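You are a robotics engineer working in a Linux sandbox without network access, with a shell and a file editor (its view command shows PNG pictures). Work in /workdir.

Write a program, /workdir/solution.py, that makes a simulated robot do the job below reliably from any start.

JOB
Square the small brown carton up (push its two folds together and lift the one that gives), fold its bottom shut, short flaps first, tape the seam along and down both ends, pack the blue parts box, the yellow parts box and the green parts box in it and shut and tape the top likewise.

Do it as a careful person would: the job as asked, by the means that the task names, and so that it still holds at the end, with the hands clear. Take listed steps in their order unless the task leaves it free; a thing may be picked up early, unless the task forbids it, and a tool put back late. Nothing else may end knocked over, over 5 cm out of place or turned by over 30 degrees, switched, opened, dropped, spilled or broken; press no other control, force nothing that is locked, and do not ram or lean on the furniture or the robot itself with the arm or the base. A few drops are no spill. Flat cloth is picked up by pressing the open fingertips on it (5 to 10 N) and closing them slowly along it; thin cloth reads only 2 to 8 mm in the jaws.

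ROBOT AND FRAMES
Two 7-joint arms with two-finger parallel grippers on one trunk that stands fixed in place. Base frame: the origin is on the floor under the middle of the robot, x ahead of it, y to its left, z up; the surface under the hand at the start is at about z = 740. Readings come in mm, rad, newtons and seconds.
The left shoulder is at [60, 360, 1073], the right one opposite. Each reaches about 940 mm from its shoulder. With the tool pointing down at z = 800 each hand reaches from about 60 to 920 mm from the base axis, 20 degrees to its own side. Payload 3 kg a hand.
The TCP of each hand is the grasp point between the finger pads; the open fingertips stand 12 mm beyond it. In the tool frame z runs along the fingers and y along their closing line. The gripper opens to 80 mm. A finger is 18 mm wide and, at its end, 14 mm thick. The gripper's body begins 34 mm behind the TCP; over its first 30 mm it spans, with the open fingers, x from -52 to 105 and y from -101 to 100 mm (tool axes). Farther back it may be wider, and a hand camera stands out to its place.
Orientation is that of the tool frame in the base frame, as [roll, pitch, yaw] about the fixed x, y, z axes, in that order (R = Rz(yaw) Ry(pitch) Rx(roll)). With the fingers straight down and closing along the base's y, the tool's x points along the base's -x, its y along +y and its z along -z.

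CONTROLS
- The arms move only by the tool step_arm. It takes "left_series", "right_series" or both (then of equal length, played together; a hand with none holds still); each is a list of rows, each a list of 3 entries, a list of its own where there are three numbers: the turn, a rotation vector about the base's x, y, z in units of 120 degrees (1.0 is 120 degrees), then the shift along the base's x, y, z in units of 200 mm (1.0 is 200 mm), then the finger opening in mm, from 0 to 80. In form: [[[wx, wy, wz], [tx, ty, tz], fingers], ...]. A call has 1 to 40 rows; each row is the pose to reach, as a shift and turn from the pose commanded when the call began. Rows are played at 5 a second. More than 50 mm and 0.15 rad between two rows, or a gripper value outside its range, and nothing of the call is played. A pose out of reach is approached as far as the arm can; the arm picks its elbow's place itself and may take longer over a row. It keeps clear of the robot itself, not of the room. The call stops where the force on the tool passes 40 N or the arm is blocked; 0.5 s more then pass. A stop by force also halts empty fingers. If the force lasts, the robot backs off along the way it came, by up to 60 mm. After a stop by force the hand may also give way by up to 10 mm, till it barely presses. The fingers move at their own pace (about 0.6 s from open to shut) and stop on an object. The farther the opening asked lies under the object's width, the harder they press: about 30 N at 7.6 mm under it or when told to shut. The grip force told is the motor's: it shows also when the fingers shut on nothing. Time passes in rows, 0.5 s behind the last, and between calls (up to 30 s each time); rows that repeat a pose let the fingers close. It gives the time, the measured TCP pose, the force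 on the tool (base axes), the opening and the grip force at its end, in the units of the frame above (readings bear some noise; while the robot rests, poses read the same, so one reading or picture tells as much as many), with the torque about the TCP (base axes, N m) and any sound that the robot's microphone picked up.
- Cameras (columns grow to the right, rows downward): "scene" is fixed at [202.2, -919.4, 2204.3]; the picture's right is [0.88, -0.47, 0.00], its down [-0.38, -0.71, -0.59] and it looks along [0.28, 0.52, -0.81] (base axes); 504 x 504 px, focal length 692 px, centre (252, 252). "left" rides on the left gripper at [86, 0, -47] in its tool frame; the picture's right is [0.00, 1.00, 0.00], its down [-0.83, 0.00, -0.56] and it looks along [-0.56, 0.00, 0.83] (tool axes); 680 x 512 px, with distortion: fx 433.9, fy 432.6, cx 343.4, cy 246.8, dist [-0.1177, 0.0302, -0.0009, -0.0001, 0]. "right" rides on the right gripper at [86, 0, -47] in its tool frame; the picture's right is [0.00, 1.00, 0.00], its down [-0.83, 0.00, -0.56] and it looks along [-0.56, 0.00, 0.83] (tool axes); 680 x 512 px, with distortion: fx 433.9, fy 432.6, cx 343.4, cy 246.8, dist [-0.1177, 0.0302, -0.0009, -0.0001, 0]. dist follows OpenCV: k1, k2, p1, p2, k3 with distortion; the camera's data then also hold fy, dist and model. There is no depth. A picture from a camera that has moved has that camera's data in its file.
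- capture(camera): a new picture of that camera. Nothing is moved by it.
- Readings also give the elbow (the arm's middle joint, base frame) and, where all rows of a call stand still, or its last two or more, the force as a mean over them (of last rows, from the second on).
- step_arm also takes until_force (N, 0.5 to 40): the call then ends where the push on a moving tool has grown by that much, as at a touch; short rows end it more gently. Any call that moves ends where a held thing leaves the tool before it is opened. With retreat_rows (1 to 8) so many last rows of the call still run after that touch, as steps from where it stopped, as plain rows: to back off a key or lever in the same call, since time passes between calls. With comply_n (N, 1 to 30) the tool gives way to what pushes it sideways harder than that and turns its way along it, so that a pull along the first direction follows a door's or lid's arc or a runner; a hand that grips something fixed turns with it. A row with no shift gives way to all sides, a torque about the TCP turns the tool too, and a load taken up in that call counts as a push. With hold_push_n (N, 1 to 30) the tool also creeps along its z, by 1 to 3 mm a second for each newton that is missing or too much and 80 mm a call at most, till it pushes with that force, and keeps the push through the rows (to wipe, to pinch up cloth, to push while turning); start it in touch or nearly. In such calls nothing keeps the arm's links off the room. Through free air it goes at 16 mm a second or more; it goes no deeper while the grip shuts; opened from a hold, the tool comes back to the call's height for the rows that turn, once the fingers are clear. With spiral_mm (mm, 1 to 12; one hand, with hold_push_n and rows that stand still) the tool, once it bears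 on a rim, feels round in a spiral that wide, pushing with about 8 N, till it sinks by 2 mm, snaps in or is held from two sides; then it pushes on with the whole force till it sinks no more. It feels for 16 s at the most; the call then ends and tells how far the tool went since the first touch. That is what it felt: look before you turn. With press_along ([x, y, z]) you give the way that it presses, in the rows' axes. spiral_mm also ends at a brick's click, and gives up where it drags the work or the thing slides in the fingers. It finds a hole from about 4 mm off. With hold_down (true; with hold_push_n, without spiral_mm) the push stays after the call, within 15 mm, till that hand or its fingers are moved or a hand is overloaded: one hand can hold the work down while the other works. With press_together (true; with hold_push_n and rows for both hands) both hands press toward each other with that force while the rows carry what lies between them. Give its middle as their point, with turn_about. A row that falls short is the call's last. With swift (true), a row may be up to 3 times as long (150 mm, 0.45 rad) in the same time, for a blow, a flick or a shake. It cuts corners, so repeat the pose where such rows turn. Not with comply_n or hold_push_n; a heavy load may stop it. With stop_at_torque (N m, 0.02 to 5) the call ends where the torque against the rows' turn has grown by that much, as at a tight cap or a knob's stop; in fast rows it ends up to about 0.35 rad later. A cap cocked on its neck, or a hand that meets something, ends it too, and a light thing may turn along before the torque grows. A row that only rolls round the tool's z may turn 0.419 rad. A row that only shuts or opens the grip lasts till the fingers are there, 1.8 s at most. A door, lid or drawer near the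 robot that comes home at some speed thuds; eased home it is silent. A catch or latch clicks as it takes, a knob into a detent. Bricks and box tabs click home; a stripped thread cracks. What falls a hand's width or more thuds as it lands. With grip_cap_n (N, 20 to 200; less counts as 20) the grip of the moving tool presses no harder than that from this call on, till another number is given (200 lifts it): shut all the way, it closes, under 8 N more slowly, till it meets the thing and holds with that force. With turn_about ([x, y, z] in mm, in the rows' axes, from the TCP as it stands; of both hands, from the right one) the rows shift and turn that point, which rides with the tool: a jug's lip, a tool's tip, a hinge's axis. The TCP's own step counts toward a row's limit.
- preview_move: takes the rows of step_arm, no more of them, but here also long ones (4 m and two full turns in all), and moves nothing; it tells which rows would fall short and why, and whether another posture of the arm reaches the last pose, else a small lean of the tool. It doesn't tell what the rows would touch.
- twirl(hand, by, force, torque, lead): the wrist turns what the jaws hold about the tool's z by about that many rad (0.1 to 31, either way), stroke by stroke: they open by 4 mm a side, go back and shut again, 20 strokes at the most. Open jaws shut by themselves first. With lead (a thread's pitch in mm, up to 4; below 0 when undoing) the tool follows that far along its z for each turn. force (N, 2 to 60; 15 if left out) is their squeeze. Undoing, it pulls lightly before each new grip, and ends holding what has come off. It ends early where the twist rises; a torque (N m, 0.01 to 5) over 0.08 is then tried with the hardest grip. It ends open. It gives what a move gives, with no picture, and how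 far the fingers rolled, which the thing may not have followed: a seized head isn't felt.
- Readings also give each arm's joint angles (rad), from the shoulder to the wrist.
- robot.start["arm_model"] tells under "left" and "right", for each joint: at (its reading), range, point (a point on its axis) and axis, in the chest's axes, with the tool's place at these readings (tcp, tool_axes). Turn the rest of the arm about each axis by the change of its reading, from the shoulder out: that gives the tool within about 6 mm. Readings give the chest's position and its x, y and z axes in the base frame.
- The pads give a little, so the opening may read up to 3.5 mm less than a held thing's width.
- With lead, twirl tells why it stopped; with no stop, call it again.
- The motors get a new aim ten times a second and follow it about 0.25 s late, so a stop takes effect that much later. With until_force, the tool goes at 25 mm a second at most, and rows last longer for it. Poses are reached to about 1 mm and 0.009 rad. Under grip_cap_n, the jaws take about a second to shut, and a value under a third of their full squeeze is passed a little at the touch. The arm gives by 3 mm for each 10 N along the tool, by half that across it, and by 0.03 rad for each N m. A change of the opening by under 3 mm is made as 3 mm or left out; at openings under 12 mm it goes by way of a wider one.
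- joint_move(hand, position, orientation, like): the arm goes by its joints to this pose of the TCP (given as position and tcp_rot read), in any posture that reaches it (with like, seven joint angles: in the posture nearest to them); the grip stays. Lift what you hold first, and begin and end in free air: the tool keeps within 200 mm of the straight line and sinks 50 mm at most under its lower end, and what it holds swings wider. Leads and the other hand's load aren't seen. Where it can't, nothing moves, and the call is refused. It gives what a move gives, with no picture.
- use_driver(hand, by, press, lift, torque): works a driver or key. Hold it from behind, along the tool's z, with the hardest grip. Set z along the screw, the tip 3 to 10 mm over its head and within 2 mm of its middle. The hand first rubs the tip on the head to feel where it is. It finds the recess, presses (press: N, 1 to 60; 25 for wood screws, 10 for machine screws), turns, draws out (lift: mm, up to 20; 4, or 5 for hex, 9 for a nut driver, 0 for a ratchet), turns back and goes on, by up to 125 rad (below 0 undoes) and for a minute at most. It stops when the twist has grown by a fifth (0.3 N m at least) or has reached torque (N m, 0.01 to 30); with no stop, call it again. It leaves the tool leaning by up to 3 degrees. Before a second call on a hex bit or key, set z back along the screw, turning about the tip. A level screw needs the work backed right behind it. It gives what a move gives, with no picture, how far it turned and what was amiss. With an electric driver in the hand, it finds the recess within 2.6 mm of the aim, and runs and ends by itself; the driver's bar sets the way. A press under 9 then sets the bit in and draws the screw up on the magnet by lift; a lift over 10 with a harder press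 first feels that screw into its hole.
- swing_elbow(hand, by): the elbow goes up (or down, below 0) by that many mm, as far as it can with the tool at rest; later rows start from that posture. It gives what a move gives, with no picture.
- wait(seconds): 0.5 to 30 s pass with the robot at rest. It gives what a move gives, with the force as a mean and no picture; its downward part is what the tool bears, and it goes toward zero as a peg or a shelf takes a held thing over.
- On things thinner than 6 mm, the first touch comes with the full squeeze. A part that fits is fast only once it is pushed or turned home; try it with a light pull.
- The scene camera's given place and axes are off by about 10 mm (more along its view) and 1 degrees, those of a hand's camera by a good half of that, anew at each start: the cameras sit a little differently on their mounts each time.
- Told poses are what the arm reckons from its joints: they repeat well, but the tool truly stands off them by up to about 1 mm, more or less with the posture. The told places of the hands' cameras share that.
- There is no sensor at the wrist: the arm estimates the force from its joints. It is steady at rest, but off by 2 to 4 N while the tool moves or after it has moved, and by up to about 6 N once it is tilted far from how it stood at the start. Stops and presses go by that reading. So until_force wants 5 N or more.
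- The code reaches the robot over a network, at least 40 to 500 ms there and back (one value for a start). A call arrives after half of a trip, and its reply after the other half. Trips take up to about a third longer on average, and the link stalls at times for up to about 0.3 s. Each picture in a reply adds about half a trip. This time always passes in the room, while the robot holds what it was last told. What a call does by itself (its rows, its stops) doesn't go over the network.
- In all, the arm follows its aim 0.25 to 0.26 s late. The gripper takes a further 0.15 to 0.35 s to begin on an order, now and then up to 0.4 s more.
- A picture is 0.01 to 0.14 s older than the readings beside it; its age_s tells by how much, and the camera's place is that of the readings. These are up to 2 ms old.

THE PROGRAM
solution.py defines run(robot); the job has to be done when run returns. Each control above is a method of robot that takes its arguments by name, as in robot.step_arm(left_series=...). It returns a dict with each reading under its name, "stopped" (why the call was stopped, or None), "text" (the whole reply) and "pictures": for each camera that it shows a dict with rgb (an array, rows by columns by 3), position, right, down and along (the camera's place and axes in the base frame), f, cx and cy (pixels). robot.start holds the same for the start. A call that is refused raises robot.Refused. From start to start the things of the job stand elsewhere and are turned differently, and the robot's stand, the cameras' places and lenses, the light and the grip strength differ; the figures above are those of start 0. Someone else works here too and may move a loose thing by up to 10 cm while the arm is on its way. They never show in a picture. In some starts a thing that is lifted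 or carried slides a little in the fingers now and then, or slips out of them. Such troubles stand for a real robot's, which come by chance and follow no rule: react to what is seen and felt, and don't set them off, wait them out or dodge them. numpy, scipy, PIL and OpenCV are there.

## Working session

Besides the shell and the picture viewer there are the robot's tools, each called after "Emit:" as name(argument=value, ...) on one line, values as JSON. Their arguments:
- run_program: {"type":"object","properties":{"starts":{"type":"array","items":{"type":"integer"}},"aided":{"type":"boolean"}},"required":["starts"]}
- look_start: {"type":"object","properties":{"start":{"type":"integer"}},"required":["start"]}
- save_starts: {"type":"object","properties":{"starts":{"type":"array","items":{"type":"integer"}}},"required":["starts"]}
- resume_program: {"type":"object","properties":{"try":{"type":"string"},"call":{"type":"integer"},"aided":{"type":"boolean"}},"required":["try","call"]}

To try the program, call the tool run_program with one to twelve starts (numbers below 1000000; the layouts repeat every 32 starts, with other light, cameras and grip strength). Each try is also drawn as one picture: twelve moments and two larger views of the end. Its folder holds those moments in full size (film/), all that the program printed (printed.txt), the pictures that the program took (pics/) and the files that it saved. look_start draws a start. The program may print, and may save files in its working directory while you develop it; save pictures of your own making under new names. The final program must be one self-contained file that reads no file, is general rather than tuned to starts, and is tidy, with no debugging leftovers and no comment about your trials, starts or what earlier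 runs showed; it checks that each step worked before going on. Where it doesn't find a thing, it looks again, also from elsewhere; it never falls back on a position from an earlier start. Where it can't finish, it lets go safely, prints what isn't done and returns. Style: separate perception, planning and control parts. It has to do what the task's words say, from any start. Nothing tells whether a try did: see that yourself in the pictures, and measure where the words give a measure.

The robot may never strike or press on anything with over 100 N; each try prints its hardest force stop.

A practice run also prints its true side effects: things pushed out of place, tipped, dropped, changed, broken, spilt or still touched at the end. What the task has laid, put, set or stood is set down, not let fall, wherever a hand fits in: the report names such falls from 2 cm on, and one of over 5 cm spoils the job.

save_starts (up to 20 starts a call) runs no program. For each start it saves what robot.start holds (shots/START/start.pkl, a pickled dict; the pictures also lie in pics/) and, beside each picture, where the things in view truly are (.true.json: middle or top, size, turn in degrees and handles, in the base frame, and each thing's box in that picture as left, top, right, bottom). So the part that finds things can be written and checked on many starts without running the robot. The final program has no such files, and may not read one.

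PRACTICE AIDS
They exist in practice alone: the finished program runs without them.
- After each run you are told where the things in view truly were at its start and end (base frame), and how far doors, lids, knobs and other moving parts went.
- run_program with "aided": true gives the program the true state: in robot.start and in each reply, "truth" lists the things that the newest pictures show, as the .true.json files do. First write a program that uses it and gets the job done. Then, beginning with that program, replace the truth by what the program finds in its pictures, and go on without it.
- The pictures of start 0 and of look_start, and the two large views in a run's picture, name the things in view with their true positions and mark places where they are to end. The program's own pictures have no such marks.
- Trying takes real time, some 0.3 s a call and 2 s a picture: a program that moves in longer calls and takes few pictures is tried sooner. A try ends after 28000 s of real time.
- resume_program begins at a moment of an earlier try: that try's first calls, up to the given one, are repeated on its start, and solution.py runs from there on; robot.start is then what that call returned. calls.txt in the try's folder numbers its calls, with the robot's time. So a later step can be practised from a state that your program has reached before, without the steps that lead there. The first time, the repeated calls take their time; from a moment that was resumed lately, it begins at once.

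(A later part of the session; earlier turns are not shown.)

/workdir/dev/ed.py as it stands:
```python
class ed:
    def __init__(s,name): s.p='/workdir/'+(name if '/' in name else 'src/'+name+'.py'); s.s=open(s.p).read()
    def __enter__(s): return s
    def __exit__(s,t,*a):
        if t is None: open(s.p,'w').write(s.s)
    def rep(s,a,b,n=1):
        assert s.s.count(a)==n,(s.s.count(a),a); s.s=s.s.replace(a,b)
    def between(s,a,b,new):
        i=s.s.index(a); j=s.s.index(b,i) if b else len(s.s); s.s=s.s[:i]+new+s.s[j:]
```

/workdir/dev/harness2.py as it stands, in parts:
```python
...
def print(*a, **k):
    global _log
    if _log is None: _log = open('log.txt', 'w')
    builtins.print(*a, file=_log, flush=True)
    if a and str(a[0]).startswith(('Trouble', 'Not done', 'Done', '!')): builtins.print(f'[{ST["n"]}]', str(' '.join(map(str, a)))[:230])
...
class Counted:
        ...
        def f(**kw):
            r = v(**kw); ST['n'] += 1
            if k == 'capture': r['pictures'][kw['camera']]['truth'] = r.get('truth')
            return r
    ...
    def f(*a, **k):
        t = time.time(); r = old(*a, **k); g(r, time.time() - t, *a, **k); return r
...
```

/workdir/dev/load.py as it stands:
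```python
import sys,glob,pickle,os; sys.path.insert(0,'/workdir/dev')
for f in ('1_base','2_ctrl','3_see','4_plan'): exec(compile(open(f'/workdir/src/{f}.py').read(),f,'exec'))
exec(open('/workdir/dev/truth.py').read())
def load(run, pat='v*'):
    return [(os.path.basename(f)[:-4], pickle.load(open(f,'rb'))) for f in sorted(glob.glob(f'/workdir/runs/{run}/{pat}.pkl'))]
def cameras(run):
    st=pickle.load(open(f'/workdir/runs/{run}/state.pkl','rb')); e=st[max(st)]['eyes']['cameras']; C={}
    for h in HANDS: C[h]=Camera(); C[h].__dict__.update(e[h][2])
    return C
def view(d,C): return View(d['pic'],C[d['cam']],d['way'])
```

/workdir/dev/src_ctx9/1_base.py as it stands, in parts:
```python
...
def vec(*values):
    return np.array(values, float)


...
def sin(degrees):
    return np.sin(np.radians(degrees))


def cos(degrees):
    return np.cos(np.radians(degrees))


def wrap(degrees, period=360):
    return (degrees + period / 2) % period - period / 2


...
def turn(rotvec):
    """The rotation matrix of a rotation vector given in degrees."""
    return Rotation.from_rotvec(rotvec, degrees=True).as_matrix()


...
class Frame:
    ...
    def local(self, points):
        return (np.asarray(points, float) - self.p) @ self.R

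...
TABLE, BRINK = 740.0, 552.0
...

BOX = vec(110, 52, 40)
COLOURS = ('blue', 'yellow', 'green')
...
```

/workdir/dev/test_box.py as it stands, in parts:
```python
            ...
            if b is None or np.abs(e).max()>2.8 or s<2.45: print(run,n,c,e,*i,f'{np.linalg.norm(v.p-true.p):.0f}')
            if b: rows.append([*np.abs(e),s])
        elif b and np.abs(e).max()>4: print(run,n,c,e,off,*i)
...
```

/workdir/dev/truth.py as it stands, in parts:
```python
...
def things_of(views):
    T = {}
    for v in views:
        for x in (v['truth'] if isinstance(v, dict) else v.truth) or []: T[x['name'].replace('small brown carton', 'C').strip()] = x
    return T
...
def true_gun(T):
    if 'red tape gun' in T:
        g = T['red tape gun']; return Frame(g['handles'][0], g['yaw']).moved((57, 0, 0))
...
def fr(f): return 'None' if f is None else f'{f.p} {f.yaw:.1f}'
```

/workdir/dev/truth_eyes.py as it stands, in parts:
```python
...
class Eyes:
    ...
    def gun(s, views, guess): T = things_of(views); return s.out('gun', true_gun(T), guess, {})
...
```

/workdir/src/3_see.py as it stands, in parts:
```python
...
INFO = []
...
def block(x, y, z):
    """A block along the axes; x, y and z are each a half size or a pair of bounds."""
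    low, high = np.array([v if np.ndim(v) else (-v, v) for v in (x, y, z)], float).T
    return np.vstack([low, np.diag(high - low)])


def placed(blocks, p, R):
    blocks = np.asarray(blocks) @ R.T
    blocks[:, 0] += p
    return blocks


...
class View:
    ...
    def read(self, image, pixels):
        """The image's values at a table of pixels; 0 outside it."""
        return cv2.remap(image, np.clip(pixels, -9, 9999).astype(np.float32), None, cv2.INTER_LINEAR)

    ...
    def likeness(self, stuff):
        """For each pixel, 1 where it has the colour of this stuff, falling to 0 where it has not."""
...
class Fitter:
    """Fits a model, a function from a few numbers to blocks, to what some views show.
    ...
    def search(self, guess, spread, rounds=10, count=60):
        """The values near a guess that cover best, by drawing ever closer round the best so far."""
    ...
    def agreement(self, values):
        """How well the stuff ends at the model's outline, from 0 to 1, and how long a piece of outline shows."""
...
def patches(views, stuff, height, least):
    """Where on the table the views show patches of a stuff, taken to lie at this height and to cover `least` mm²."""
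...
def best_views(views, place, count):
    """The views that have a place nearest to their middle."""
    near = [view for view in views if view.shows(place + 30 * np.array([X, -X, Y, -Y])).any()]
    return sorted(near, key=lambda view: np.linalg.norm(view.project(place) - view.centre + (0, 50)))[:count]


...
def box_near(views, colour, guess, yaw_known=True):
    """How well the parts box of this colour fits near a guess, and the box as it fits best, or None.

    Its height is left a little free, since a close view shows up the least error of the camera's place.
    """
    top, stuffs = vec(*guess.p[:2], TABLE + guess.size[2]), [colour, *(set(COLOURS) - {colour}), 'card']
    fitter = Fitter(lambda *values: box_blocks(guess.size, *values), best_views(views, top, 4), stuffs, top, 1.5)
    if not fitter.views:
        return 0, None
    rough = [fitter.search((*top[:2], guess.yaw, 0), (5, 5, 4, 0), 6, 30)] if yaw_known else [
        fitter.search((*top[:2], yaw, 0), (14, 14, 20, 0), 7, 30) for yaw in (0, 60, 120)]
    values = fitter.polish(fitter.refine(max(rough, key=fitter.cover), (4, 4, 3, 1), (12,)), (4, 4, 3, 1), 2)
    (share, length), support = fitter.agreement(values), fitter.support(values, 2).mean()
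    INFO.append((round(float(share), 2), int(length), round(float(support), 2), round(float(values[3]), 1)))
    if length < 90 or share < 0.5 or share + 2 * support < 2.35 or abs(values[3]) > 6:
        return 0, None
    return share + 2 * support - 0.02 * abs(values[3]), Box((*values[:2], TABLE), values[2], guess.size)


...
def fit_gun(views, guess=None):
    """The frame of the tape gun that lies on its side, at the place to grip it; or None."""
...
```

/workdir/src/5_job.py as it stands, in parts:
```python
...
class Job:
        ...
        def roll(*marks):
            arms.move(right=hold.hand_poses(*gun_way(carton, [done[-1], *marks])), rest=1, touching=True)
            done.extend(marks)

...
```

```bash
cd /workdir; python3 - <<'E'
exec(open('/workdir/dev/load.py').read())
print([x for x in load('070_start115','v070*')[0][1]['truth'] if 'parts' in x['name']][0])
E
sed -i 's/share + 2 \* support < 2.35 or abs(values\[3\]) > 6/share + 2 * support < 2.45 or abs(values[3]) > 9/' src/3_see.py
sed -i 's/^BOX = vec(110, 52, 40)/BOX = vec(110, 51, 40)/' src/1_base.py
sed -i 's/rows.append(\[\*np.abs(e),s\])/rows.append([*np.abs(e),s,i[0][3]])/' dev/test_box.py
export OMP_NUM_THREADS=1; R=$(ls -d runs/070* runs/067* runs/063*); (python3 dev/test_box.py near $R > /tmp/a.txt 2>&1 & python3 dev/test_box.py survey $R > /tmp/b.txt 2>&1; wait); cat /tmp/a.txt | tail -50; echo; cat /tmp/b.txt | cut -c5-150 | awk 'NR%1==0' | grep -E "blue|None|5[12]\. *\]"
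```

```text
{'name': 'blue parts box', 'centre': [634.0, 48.0, 760.0], 'size': [110.0, 52.0, 40.0], 'yaw': 93.0, 'tilt': 0, 'foot_top_z': [740.0, 780.0]}
063_start85 v226_pick_r yellow [ 0.3 -2.8  0. ] (0.98, 255, 0.96, 1.4) 218
067_start103 v232_dragbox_l green None 344
067_start103 v242_dragbox_l green None 345
067_start103 v244_dragbox_l green [ 2.9 -0.4 -0.7] (0.76, 303, 0.97, -5.4) 485
067_start103 v252_dragbox_l green None 348
067_start103 v262_dragbox_l green None 350
067_start103 v264_dragbox_l green [ 3.1  0.5 -0.3] (0.76, 303, 0.97, -5.3) 488
067_start115 v053_dragbox_l yellow [ 3.  -0.3  0. ] (0.99, 268, 0.89, -1.4) 261
070_start107 v236_dragbox_l yellow [-0.2  0.3 -0.6] (0.66, 253, 0.92, -2.5) 152
070_start115 v032_dragbox_l blue None 349
430 [[0.06, 0.06, 0.03, 2.65, -3.4], [0.59, 0.53, 0.25, 2.89, -1.4], [1.89, 1.45, 0.68, 2.93, 1.4], [3.15, 2.83, 1.04, 2.94, 3.5]]

start100 blue [-1.5  0.2  0.2 40. ] (0.82, 1401, 0.98, -0.2) (0.82, 1401, 0.98, -0.2) (0.74, 294, 0.6, -5.7) (0.71, 43, 0.59, -0.5) 2.9
start35 blue [ 0.4 -0.  -0.6 40. ] (0.87, 1264, 0.98, -1.1) (0.87, 1264, 0.98, -1.1) (0.72, 102, 0.74, -0.3) (0.21, 288, 0.73, -0.2) 3.7
start75 blue [-0.8 -0.4 -0.7 40. ] (0.86, 1369, 0.98, -1.9) (0.82, 1329, 0.98, -2.4) (0.58, 1395, 0.69, -0.6) (0.41, 1273, 0.68, -0.0) 2.9
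start77 blue [ 0.5  0.9 -0.9 40. ] (0.73, 1230, 0.98, -1.7) (0.73, 1230, 0.98, -1.7) (0.42, 1222, 0.94, -13.5) (0.39, 1228, 0.94, -13.4) 8.8
start85 blue [ 0.7 -0.4  0.  40. ] (0.91, 1240, 0.99, -1.1) (0.91, 1240, 0.99, -1.1) (0.79, 69, 0.71, -0.3) (0.23, 270, 0.68, 1.7) 2.1
start90 blue [ 0.9 -1.  -0.2 40. ] (0.94, 1273, 0.96, -2.0) (0.94, 1273, 0.96, -2.0) (0.58, 1278, 0.68, -0.8) (0.75, 240, 0.56, 3.8) 2.4
start94 blue [ 0.2 -0.5 -0.3 40. ] (1.0, 1387, 0.98, -0.9) (1.0, 1387, 0.98, -0.9) (0.21, 268, 0.7, -2.7) (0.19, 472, 0.68, 3.8) 2.3
start95 blue [ 0.8  0.8  0.2 40. ] (0.79, 1398, 0.98, -1.2) (0.79, 1398, 0.98, -1.2) (0.19, 270, 0.77, 0.6) (0.17, 481, 0.65, 4.6) 2.1
start100 blue [-1.5  0.2  0.2 40. ] (0.82, 1398, 0.98, -0.1) (0.82, 1398, 0.98, -0.1) (0.74, 285, 0.61, -6.0) (0.68, 48, 0.61, -0.3) 2.3
start103 blue [ 0.2  0.6 -0.5 40. ] (0.93, 1311, 0.98, -1.7) (0.93, 1311, 0.98, -1.7) (0.93, 1311, 0.98, -1.6) (0.64, 90, 0.7, -0.4) 2.0
start107 blue [ 1.4 -1.1 -0.7 40. ] (0.88, 1444, 0.98, -2.8) (0.83, 1384, 0.98, -3.0) (0.83, 1329, 0.98, -2.7) (0.56, 55, 0.71, 0.1) 3.1
start110 blue [ 0.2  0.2  0.1 40. ] (0.99, 1369, 0.98, -0.7) (0.99, 1369, 0.98, -0.7) (0.47, 412, 0.55, -1.5) (0.15, 360, 0.66, -0.8) 2.7
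start115 blue [ 0.8 -0.3 -0.4 40. ] (0.93, 1192, 0.98, -1.7) (0.93, 1192, 0.98, -1.6) (0.56, 463, 0.72, -2.2) (0.19, 607, 0.65, 1.0) 2.4
start72 blue [ 1.5 -0.3  0.  40. ] (1.0, 1267, 0.98, -1.0) (0.93, 1341, 0.98, -0.8) (0.24, 289, 0.73, -6.2) (0.23, 292, 0.73, -4.8) 2.3
start77 blue [ 0.4  0.8 -0.8 40. ] (0.73, 1227, 0.97, -1.8) (0.73, 1227, 0.97, -1.8) (0.41, 1224, 0.94, -13.4) (0.41, 1222, 0.94, -13.4) 8.6
start94 blue [ 0.2 -0.5 -0.3 40. ] (1.0, 1389, 0.98, -1.0) (1.0, 1389, 0.98, -1.0) (0.22, 265, 0.7, -0.6) (0.18, 463, 0.68, 2.0) 1.9
start103 blue [ 0.3  0.5 -0.5 40. ] (0.92, 1311, 0.98, -1.6) (0.92, 1311, 0.98, -1.6) (0.92, 1311, 0.98, -1.6) (0.49, 96, 0.6, -0.2) 2.4
start107 blue [ 1.4 -1.1 -0.7 40. ] (0.87, 1434, 0.98, -3.0) (0.83, 1380, 0.98, -3.3) (0.82, 1326, 0.98, -3.0) (0.66, 57, 0.59, -0.9) 2.4
start110 blue [ 0.2  0.2  0.1 40. ] (0.99, 1368, 0.98, -0.5) (0.99, 1368, 0.98, -0.5) (0.17, 333, 0.74, -1.7) (0.48, 409, 0.55, -2.3) 2.7
start115 blue [ 0.8 -0.2 -0.5 40. ] (0.92, 1198, 0.98, -1.7) (0.92, 1198, 0.98, -1.7) (0.56, 448, 0.71, -3.9) (0.2, 594, 0.64, -0.0) 2.3
start120 blue [-0.   0.7  0.2 40. ] (0.93, 1261, 0.97, -2.0) (0.28, 229, 0.7, 0.1) (0.7, 33, 0.41, -1.0) (0.17, 523, 0.64, 0.6) 2.2
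start123 blue [ 0.5 -0.4  0.4 40. ] (0.88, 1246, 0.98, -1.5) (0.87, 1336, 0.98, -1.3) (0.49, 133, 0.73, 0.0) (0.3, 220, 0.72, 1.8) 2.3
start72 blue [ 1.6 -0.3 -0.  40. ] (1.0, 1264, 0.98, -1.4) (0.92, 1341, 0.98, -1.1) (0.61, 40, 0.71, -0.5) (0.23, 282, 0.73, -0.0) 2.6
start77 blue [ 0.5  0.8 -0.7 40. ] (0.74, 1231, 0.97, -2.0) (0.74, 1231, 0.97, -2.0) (0.42, 1219, 0.94, -13.7) (0.4, 1224, 0.94, -13.7) 8.5
```

```bash
cd /workdir; sed -i 's/^BOX = vec(110, 51, 40)/BOX = vec(110, 52, 40)/' src/1_base.py; cat > /tmp/e.py <<'E'
import sys; sys.path.insert(0,'/workdir/dev')
from ed import ed
with ed('1_base') as f:
    f.rep('''def rectangle(x, y):''','''class Gun(Frame):
    """The tape gun on the table: its frame is at the place to grip it, with x along the handle.

    `edge` is 0 where it lies on its plate, and 1 or -1 where it has been rolled that way onto an edge.
    """

    def __init__(self, p, yaw, edge=0):
        height, pitch = GUN_LIES[edge]
        super().__init__((*p[:2], TABLE + height), yaw)
        self.edge, self.tilt = edge, turn(-pitch * Y) @ turn(90 * edge * X)


def rectangle(x, y):''')
    f.between("# The tape gun as it lies on its side.","# Points of the hand",'''# The tape gun: the middle of its roll, its handle's width and depth, and the handle's height and slope for each way it can lie.
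GUN_HUB, GUN_HANDLE = vec(75, 26.5, 0), (22.0, 27.0)
GUN_LIES = {0: (29.0, 0.0), 1: (23.5, 6.3), -1: (52.0, 21.5)}

''')
with ed('3_see') as f:
    f.rep('''        if stuff not in self.known:
            (a, b), least''','''        if stuff == 'gun':
            return np.minimum(self.likeness('red') + self.likeness('tape'), 1)
        if stuff not in self.known:
            (a, b), least''')
    f.between('def gun_blocks(','def carton_values','''def disc_blocks(middle, radius, z):
    return [placed([block(radius * cos(15), radius * sin(15), z)], middle, turn(30 * k * Z))[0] for k in range(6)]


HANDLE_BLOCK = block((-114, 13), 9.5, 13.5)
GUN_PARTS = {'red': [HANDLE_BLOCK, *disc_blocks(GUN_HUB, 35.7, (22, 24))], 'gun': [HANDLE_BLOCK, *disc_blocks(GUN_HUB, 55.5, 24)]}


def gun_blocks(gun, stuff):
    """The gun's red parts, which are its handle and the hub of its roll; or its handle and the whole roll."""
    return placed(GUN_PARTS[stuff], gun.p, gun.R @ gun.tilt)


''')
    f.between('def fit_gun(','HANDLE_ROWS','''def gun_near(views, guess):
    """How well the tape gun fits near a guess, and the gun as it fits best, or None."""
    stuff, near = 'gun' if guess.edge or WHOLE else 'red', best_views(views, guess.p, 4)
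    if not near:
        return 0, None
    model = lambda x, y, yaw: gun_blocks(Gun((x, y), yaw, guess.edge), stuff)
    values = Fitter(model, near, (stuff, 'card'), guess.p, 3.5).search((*guess.p[:2], guess.yaw), (20, 20, 12), 9, 48)
    fitter = Fitter(model, near, (stuff, 'card'), guess.p, 1.5)
    values = fitter.search(values, (2, 2, 1), 8, 36)
    share, length = fitter.agreement(values)
    INFO.append((guess.edge, round(float(share), 2), int(length)))
    return (share, Gun(values, wrap(values[2]), guess.edge)) if length > 180 and share > 0.8 else (0, None)


def find_gun(views):
    """The tape gun wherever these views show it, on its plate or on an edge; or None."""
    found = [(0, None)]
    for edge, place, yaw, off in itertools.product(GUN_LIES, patches(views, 'red', TABLE + 45, 1200), (0, 60, -60, 180, 120, -120), (-50, 75)):
        if off < 0 or not edge:
            found.append(gun_near(views, Gun(place - off * vec(cos(yaw), sin(yaw), 0), yaw, edge)))
            if found[-1][0] > 0.88:
                break
    return max(found, key=lambda entry: entry[0])[1]


''')
E
python3 /tmp/e.py
cat > dev/test_gun.py <<'E'
exec(open('/workdir/dev/load.py').read())
WHOLE=int(sys.argv[1]); rng=np.random.default_rng(0); rows={}
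for run in sys.argv[2:]:
    run=os.path.basename(run); C=cameras(run)
    for n,d in load(run,'v*gun_r'):
        g=true_gun(things_of([d]))
        if g is None or 'takegun' in n or 'putgun' in n: continue
        v=view(d,C); s,f=gun_near([v],Gun(g.p+rng.normal(0,3,3),g.yaw+rng.normal(0,1))); i=INFO[:]; INFO.clear()
        if f is None: print(run,n,i); continue
        rows.setdefault(v.p[2]>900,[]).append([*g.local(f.p)[:2],f.yaw-g.yaw,100*s])
for k,r in rows.items(): print(k,len(r),np.mean(r,0),np.std(r,0),np.min(r,0),np.max(r,0))
E
export OMP_NUM_THREADS=1; R=$(ls -d runs/070* runs/067* runs/063*); (python3 dev/test_gun.py 0 $R > /tmp/a.txt 2>&1 & python3 dev/test_gun.py 1 $R > /tmp/b.txt 2>&1; wait); tail /tmp/a.txt; echo; tail /tmp/b.txt
python3 - <<'E'
exec(open('/workdir/dev/load.py').read())
for WHOLE in (0,1):
  for run,sl in (('070_start123',slice(-36,-24)),('070_start123',slice(0,12)),('070_start115',slice(0,12))):
    C=cameras(run); V=[view(d,C) for _,d in load(run,'v*lookround*')[sl]]; t=time.time(); g=find_gun(V); print(WHOLE,fr(g),g and g.edge,len(INFO),sorted(INFO,key=lambda e:-e[1])[:5],time.time()-t); INFO.clear()
E
```

```text
True 140 [-1.4  0.2  0.2 99.5] [1.1 0.8 0.3 0.5] [-4.4 -2.7 -0.5 96.5] [ 1.8  2.1  0.9 99.7]
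False 71 [-0.3  0.2  0.2 98.4] [1.2 1.  0.3 1.4] [-3.6 -2.9 -0.5 93.7] [ 2.5  2.3  0.8 99.6]

True 140 [ 0.9  0.  -0.  90.4] [1.2 0.9 0.3 1.8] [-1.9 -3.1 -1.  81.5] [ 4.7  2.   0.7 92. ]
False 71 [ 1.1  0.9  0.7 92.7] [1.2 0.9 0.3 2.6] [-1.7 -2.1  0.2 90.1] [ 3.6  2.7  1.4 99.2]
0 None None 48 [(1, 0.77, 1396), (1, 0.77, 1401), (1, 0.77, 1401), (-1, 0.64, 1315), (-1, 0.64, 1314)] 19.651208639144897
0 [ 775.2 -617.2  769. ] -5.4 0 2 [(0, 0.98, 1573), (0, 0.6, 777)] 1.0146338939666748
0 [ 716.4 -743.1  769. ] 4.2 0 1 [(0, 0.97, 834)] 0.3675539493560791
1 None None 48 [(1, 0.77, 1396), (1, 0.77, 1401), (1, 0.77, 1401), (-1, 0.64, 1315), (-1, 0.64, 1314)] 21.41081976890564
1 [ 775.5 -617.4  769. ] -5.9 0 2 [(0, 0.93, 1672), (0, 0.63, 1699)] 0.9176175594329834
1 [ 716.4 -742.6  769. ] 5.1 0 1 [(0, 0.92, 1027)] 1.1300084590911865
```

```bash
cd /workdir; wc -l src/*.py dev/harness2.py; cat src/1_base.py
```

```text
   206 src/1_base.py
   115 src/2_ctrl.py
   590 src/3_see.py
   429 src/4_plan.py
   619 src/5_job.py
   135 dev/harness2.py
  2094 total
"""Square up a flat carton, close and tape its bottom, pack three boxes, close and tape its top.

Lengths are in mm, angles in degrees and forces in N, in the robot's base frame unless noted.
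The parts of this file: geometry, known shapes, control, perception, planning, the job.
"""
import itertools

import cv2
import numpy as np
from scipy.optimize import least_squares
from scipy.spatial.transform import Rotation

# ======================================================================================
# Geometry
# ======================================================================================

X, Y, Z = np.eye(3)
HANDS = ('left', 'right')


def vec(*values):
    return np.array(values, float)


def unit(v):
    return v / np.linalg.norm(v, axis=-1, keepdims=True)


def sin(degrees):
    return np.sin(np.radians(degrees))


def cos(degrees):
    return np.cos(np.radians(degrees))


def wrap(degrees, period=360):
    return (degrees + period / 2) % period - period / 2


def heading(v):
    return np.degrees(np.arctan2(v[..., 1], v[..., 0]))


def turn(rotvec):
    """The rotation matrix of a rotation vector given in degrees."""
    return Rotation.from_rotvec(rotvec, degrees=True).as_matrix()


def rotvec_of(matrix):
    return Rotation.from_matrix(matrix).as_rotvec(degrees=True)


TOOL_DOWN = np.diag([-1.0, 1.0, -1.0])


class Pose:
    """A pose of the TCP. From straight down the tool is spun about the vertical, then swung.

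    The spin is not wrapped, so that it also says which way round the wrist has to go.
    """

    def __init__(self, p, swing=(0, 0), spin=0):
        self.p, self.swing, self.spin = np.array(p, float), np.array(swing, float), float(spin)
        self.R = turn([*self.swing, 0]) @ turn(self.spin * Z) @ TOOL_DOWN

    @classmethod
    def leaning(cls, p, toward, lean, spin):
        """The fingers point `lean` degrees off straight down, toward the heading `toward`."""
        return cls(p, lean * vec(sin(toward), -cos(toward)), spin)

    @classmethod
    def from_matrix(cls, p, R, spin_near):
        z = R[:, 2]
        bare = cls.leaning(p, heading(z), np.degrees(np.arccos(np.clip(-z[2], -1, 1))), 0)
        spin = heading((TOOL_DOWN @ bare.R.T @ R @ TOOL_DOWN)[:, 0])
        return cls(p, bare.swing, spin_near + wrap(spin - spin_near))

    def __add__(self, shift):
        return Pose(self.p + shift, self.swing, self.spin)

    def blend(self, other, share):
        return Pose(self.p + share * (other.p - self.p), self.swing + share * (other.swing - self.swing),
                    self.spin + share * (other.spin - self.spin))

    def points(self, local):
        return self.p + np.asarray(local, float) @ self.R.T


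class Frame:
    """An upright frame: a place and a turn about the vertical."""

    def __init__(self, p, yaw):
        self.p, self.yaw = np.array(p, float), float(yaw)
        self.R = turn(self.yaw * Z)

    def points(self, local):
        return self.p + np.asarray(local, float) @ self.R.T

    def local(self, points):
        return (np.asarray(points, float) - self.p) @ self.R

    def moved(self, shift=(0, 0, 0), yaw=0):
        return Frame(self.points(shift), self.yaw + yaw)

    def pose(self, point, toward=0, lean=0, spin=0, by=(0, 0, 0)):
        """The pose that brings the tool's point `by` to this frame's `point`."""
        pose = Pose.leaning(self.points(point), toward + self.yaw, lean, spin + self.yaw)
        return pose + -pose.R @ np.asarray(by, float)


class Carton(Frame):
    """The carton as it was seen: its frame, how far it is squared, and the angles of the flaps that are worked on."""

    def __init__(self, p, yaw, opening, flaps=(0, 0, 0, 0)):
        super().__init__(p, yaw)
        self.opening, self.flaps = opening, np.array(flaps, float)

    def with_flaps(self, angles):
        """The carton with other angles of some flaps, given by their index."""
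        return Carton(self.p, self.yaw, self.opening, [angles.get(index, now) for index, now in enumerate(self.flaps)])


class Box(Frame):
    """A parts box as it lies: its frame is in the middle of its underside."""

    def __init__(self, p, yaw, size):
        super().__init__(p, yaw)
        self.size = size

    def outline(self):
        return self.points(rectangle(self.size[0] / 2, self.size[1] / 2))


class Gun(Frame):
    """The tape gun on the table: its frame is at the place to grip it, with x along the handle.

    `edge` is 0 where it lies on its plate, and 1 or -1 where it has been rolled that way onto an edge.
    """

    def __init__(self, p, yaw, edge=0):
        height, pitch = GUN_LIES[edge]
        super().__init__((*p[:2], TABLE + height), yaw)
        self.edge, self.tilt = edge, turn(-pitch * Y) @ turn(90 * edge * X)


def rectangle(x, y):
    """The corners of a level rectangle; x and y are each a half size or a pair of bounds."""
    (x0, x1), (y0, y1) = [v if np.ndim(v) else (-v, v) for v in (x, y)]
    return np.array([(x0, y0, 0), (x1, y0, 0), (x1, y1, 0), (x0, y1, 0)], float)


def hull(*outlines):
    points = np.vstack(outlines)
    return points[cv2.convexHull(points[:, :2].astype(np.float32), returnPoints=False)[:, 0]]


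def over_rectangle(x, y):
    """Points spread over a level rectangle with these half sizes."""
    return np.array([(a, b, 0) for a in np.linspace(-x, x, 7) for b in np.linspace(-y, y, 4)])


# ======================================================================================
# Known shapes
# ======================================================================================

TABLE, BRINK = 740.0, 552.0

# The carton. Squared, its frame has x across the seam, y along it and z up, with the origin
# between the hinges of the two upper short flaps.
HALF_LENGTH, HALF_WIDTH, WALL_HEIGHT = 122.0, 86.5, 94.0
FLAP, LONG_HINGE, CARD = 85.0, 4.0, 3.3
RIM_BOTTOM_UP = TABLE + FLAP + LONG_HINGE + WALL_HEIGHT
RIM_UPRIGHT = TABLE + LONG_HINGE + CARD / 2 + WALL_HEIGHT
# Its flaps are numbered: the long ones by the side of x that they are on, the short ones by the end of y.
LONG_FLAP, SHORT_FLAP = {-1: 0, 1: 2}, {1: 1, -1: 3}
FLAP_NOTCH, FLAP_REACH = 3.3, 85.5
# Flat or lying, its frame is on the table under the lower wall, with x along the tube.
LEFT_FOLD, RIGHT_FOLD, SHORT_WALL = 120.0, -291.5, 170.0

BOX = vec(110, 52, 40)
COLOURS = ('blue', 'yellow', 'green')

# The tape gun: the middle of its roll, its handle's width and depth, and the handle's height and slope for each way it can lie.
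GUN_HUB, GUN_HANDLE = vec(75, 26.5, 0), (22.0, 27.0)
GUN_LIES = {0: (29.0, 0.0), 1: (23.5, 6.3), -1: (52.0, 21.5)}

# Points of the hand and of the held tape gun, in the tool frame.
TIP = vec(0, 0, 12)
TIP_CAMERA_SIDE, TIP_FAR_SIDE = vec(9, 0, 12), vec(-9, 0, 12)
ROLLER = vec(-178, -33, 0)

# The map of what lies on the table.
MAP_ORIGIN, MAP_CELL, MAP_SHAPE = vec(480, -420), 2.0, (280, 450)


def map_cells(points):
    return np.round((points[..., :2] - MAP_ORIGIN) / MAP_CELL).astype(int)


def map_distances(outlines, taken=None):
    """For each cell of the map, how far it is from these outlines and from the cells that are taken."""
    free = np.ones(MAP_SHAPE, np.uint8) if taken is None else (~taken).astype(np.uint8)
    for outline in outlines:
        cv2.fillConvexPoly(free, map_cells(outline)[:, ::-1].astype(np.int32), 0)
    return MAP_CELL * np.minimum(cv2.distanceTransform(free, cv2.DIST_L2, 3), 100)
```

```bash
cd /workdir; cat src/2_ctrl.py
```

```text
# ======================================================================================
# Control
# ======================================================================================

class Trouble(Exception):
    """A step did not go as it should."""


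class Slip(Trouble):
    """What was held has left the fingers."""


class Arms:
    """Moves the two hands along poses and keeps the newest readings."""

    def __init__(self, robot):
        self.robot = robot
        self.reading = robot.start
        self.aim = {hand: self.measured(hand, 0) for hand in HANDS}
        self.opening = {hand: 80.0 for hand in HANDS}

    def measured(self, hand, spin_near=None):
        R = Rotation.from_euler('xyz', self.reading[hand + '_tcp_rot']).as_matrix()
        spin_near = self.aim[hand].spin if spin_near is None else spin_near
        return Pose.from_matrix(self.reading[hand + '_position'], R, spin_near)

    def force(self, hand):
        return np.array(self.reading[hand + '_contact_force'], float)

    def gap(self, hand):
        return self.reading[hand + '_finger_gap']

    def joints(self, hand):
        return np.array(self.reading[hand + '_joint angles'], float)

    def lag(self, hand):
        """How far what the hand presses on keeps it from its aim."""
        return self.measured(hand).p - self.aim[hand].p

    def move(self, step=45.0, swing=7.5, rest=0, touching=False, **ways):
        """Take each named hand through its way: a list of poses and of finger openings.

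        An opening holds from the pose before it on. `step` and `swing` limit a row, `rest`
        adds rows at the end. Unless `touching`, the hands are taken to end in free air.
        """
        options = {key: ways.pop(key) for key in list(ways) if key not in HANDS}
        rows = {hand: self._rows(hand, way, step, swing) for hand, way in ways.items()}
        count = max(map(len, rows.values())) + rest
        rows = {hand: own + own[-1:] * (count - len(own)) for hand, own in rows.items()}
        for first in range(0, count, 40):
            if self._play({hand: own[first:first + 40] for hand, own in rows.items()}, options):
                return True
        if not touching:
            self.aim.update({hand: self.measured(hand) for hand in rows})
        return False

    def grip(self, hand, opening):
        self.move(**{hand: [opening]}, rest=4, touching=True)
        return self.gap(hand)

    def take_posture(self, hand, joints):
        """Let the arm take the posture nearest to these joint angles, with the hand where it is."""
        if np.abs(self.joints(hand) - joints).max() > 0.15:
            try:
                self.reading = self.robot.joint_move(hand=hand, position=list(self.reading[hand + '_position']),
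                                                     orientation=list(self.reading[hand + '_tcp_rot']), like=list(joints))
            except self.robot.Refused:
                return
            self.aim[hand] = self.measured(hand)

    def _rows(self, hand, way, step, swing):
        pose, opening, rows = self.aim[hand], self.opening[hand], []
        for item in way if isinstance(way, list) else [way]:
            if isinstance(item, Pose):
                count = int(np.ceil(max(np.linalg.norm(item.p - pose.p) / step, self._sweep(pose, item) / swing, 1e-6)))
                rows += [(pose.blend(item, (k + 1) / count), opening) for k in range(count)]
                pose = item
            else:
                opening = float(item)
        if not rows or rows[-1][1] != opening:
            rows.append((pose, opening))
        return rows

    @staticmethod
    def _sweep(start, end):
        """The fastest rate of turning on the way from one pose to another, per whole way."""
        turns = [start.blend(end, share).R for share in np.linspace(0, 1, 7)]
        return 6 * max(np.linalg.norm(rotvec_of(b @ a.T)) for a, b in zip(turns, turns[1:]))

    def _play(self, rows, options):
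        """Play one call. True if it ended at a touch that was asked for."""
        series = {hand + '_series': [[(rotvec_of(pose.R @ self.aim[hand].R.T) / 120).tolist(),
                                      ((pose.p - self.aim[hand].p) / 200).tolist(), opening]
                                     for pose, opening in own] for hand, own in rows.items()}
        try:
            self.reading = self.robot.step_arm(**series, **options)
        except self.robot.Refused as refusal:
            raise Trouble(f'a move was refused ({refusal})') from refusal
        short = [key for key in self.reading if 'out of reach' in key]
        halted = self.reading['stopped'] or (short and f'{short[0]}: {self.reading[short[0]]}')
        for hand, own in rows.items():
            pose, self.opening[hand] = own[-1]
            if halted:
                here = self.measured(hand)
                nearest = min([self.aim[hand]] + [row[0] for row in own], key=lambda row: np.linalg.norm(
                    row.p - here.p) + 3 * np.linalg.norm(rotvec_of(row.R @ here.R.T)))
                pose = self.measured(hand, nearest.spin)
            self.aim[hand] = pose
        if halted and 'left the tool' in halted:
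            raise Slip('the held thing has slipped out')
        if halted and (short or 'until_force' not in options):
            raise Trouble(f'a move was halted ({halted[:160]})')
        return bool(halted)
```

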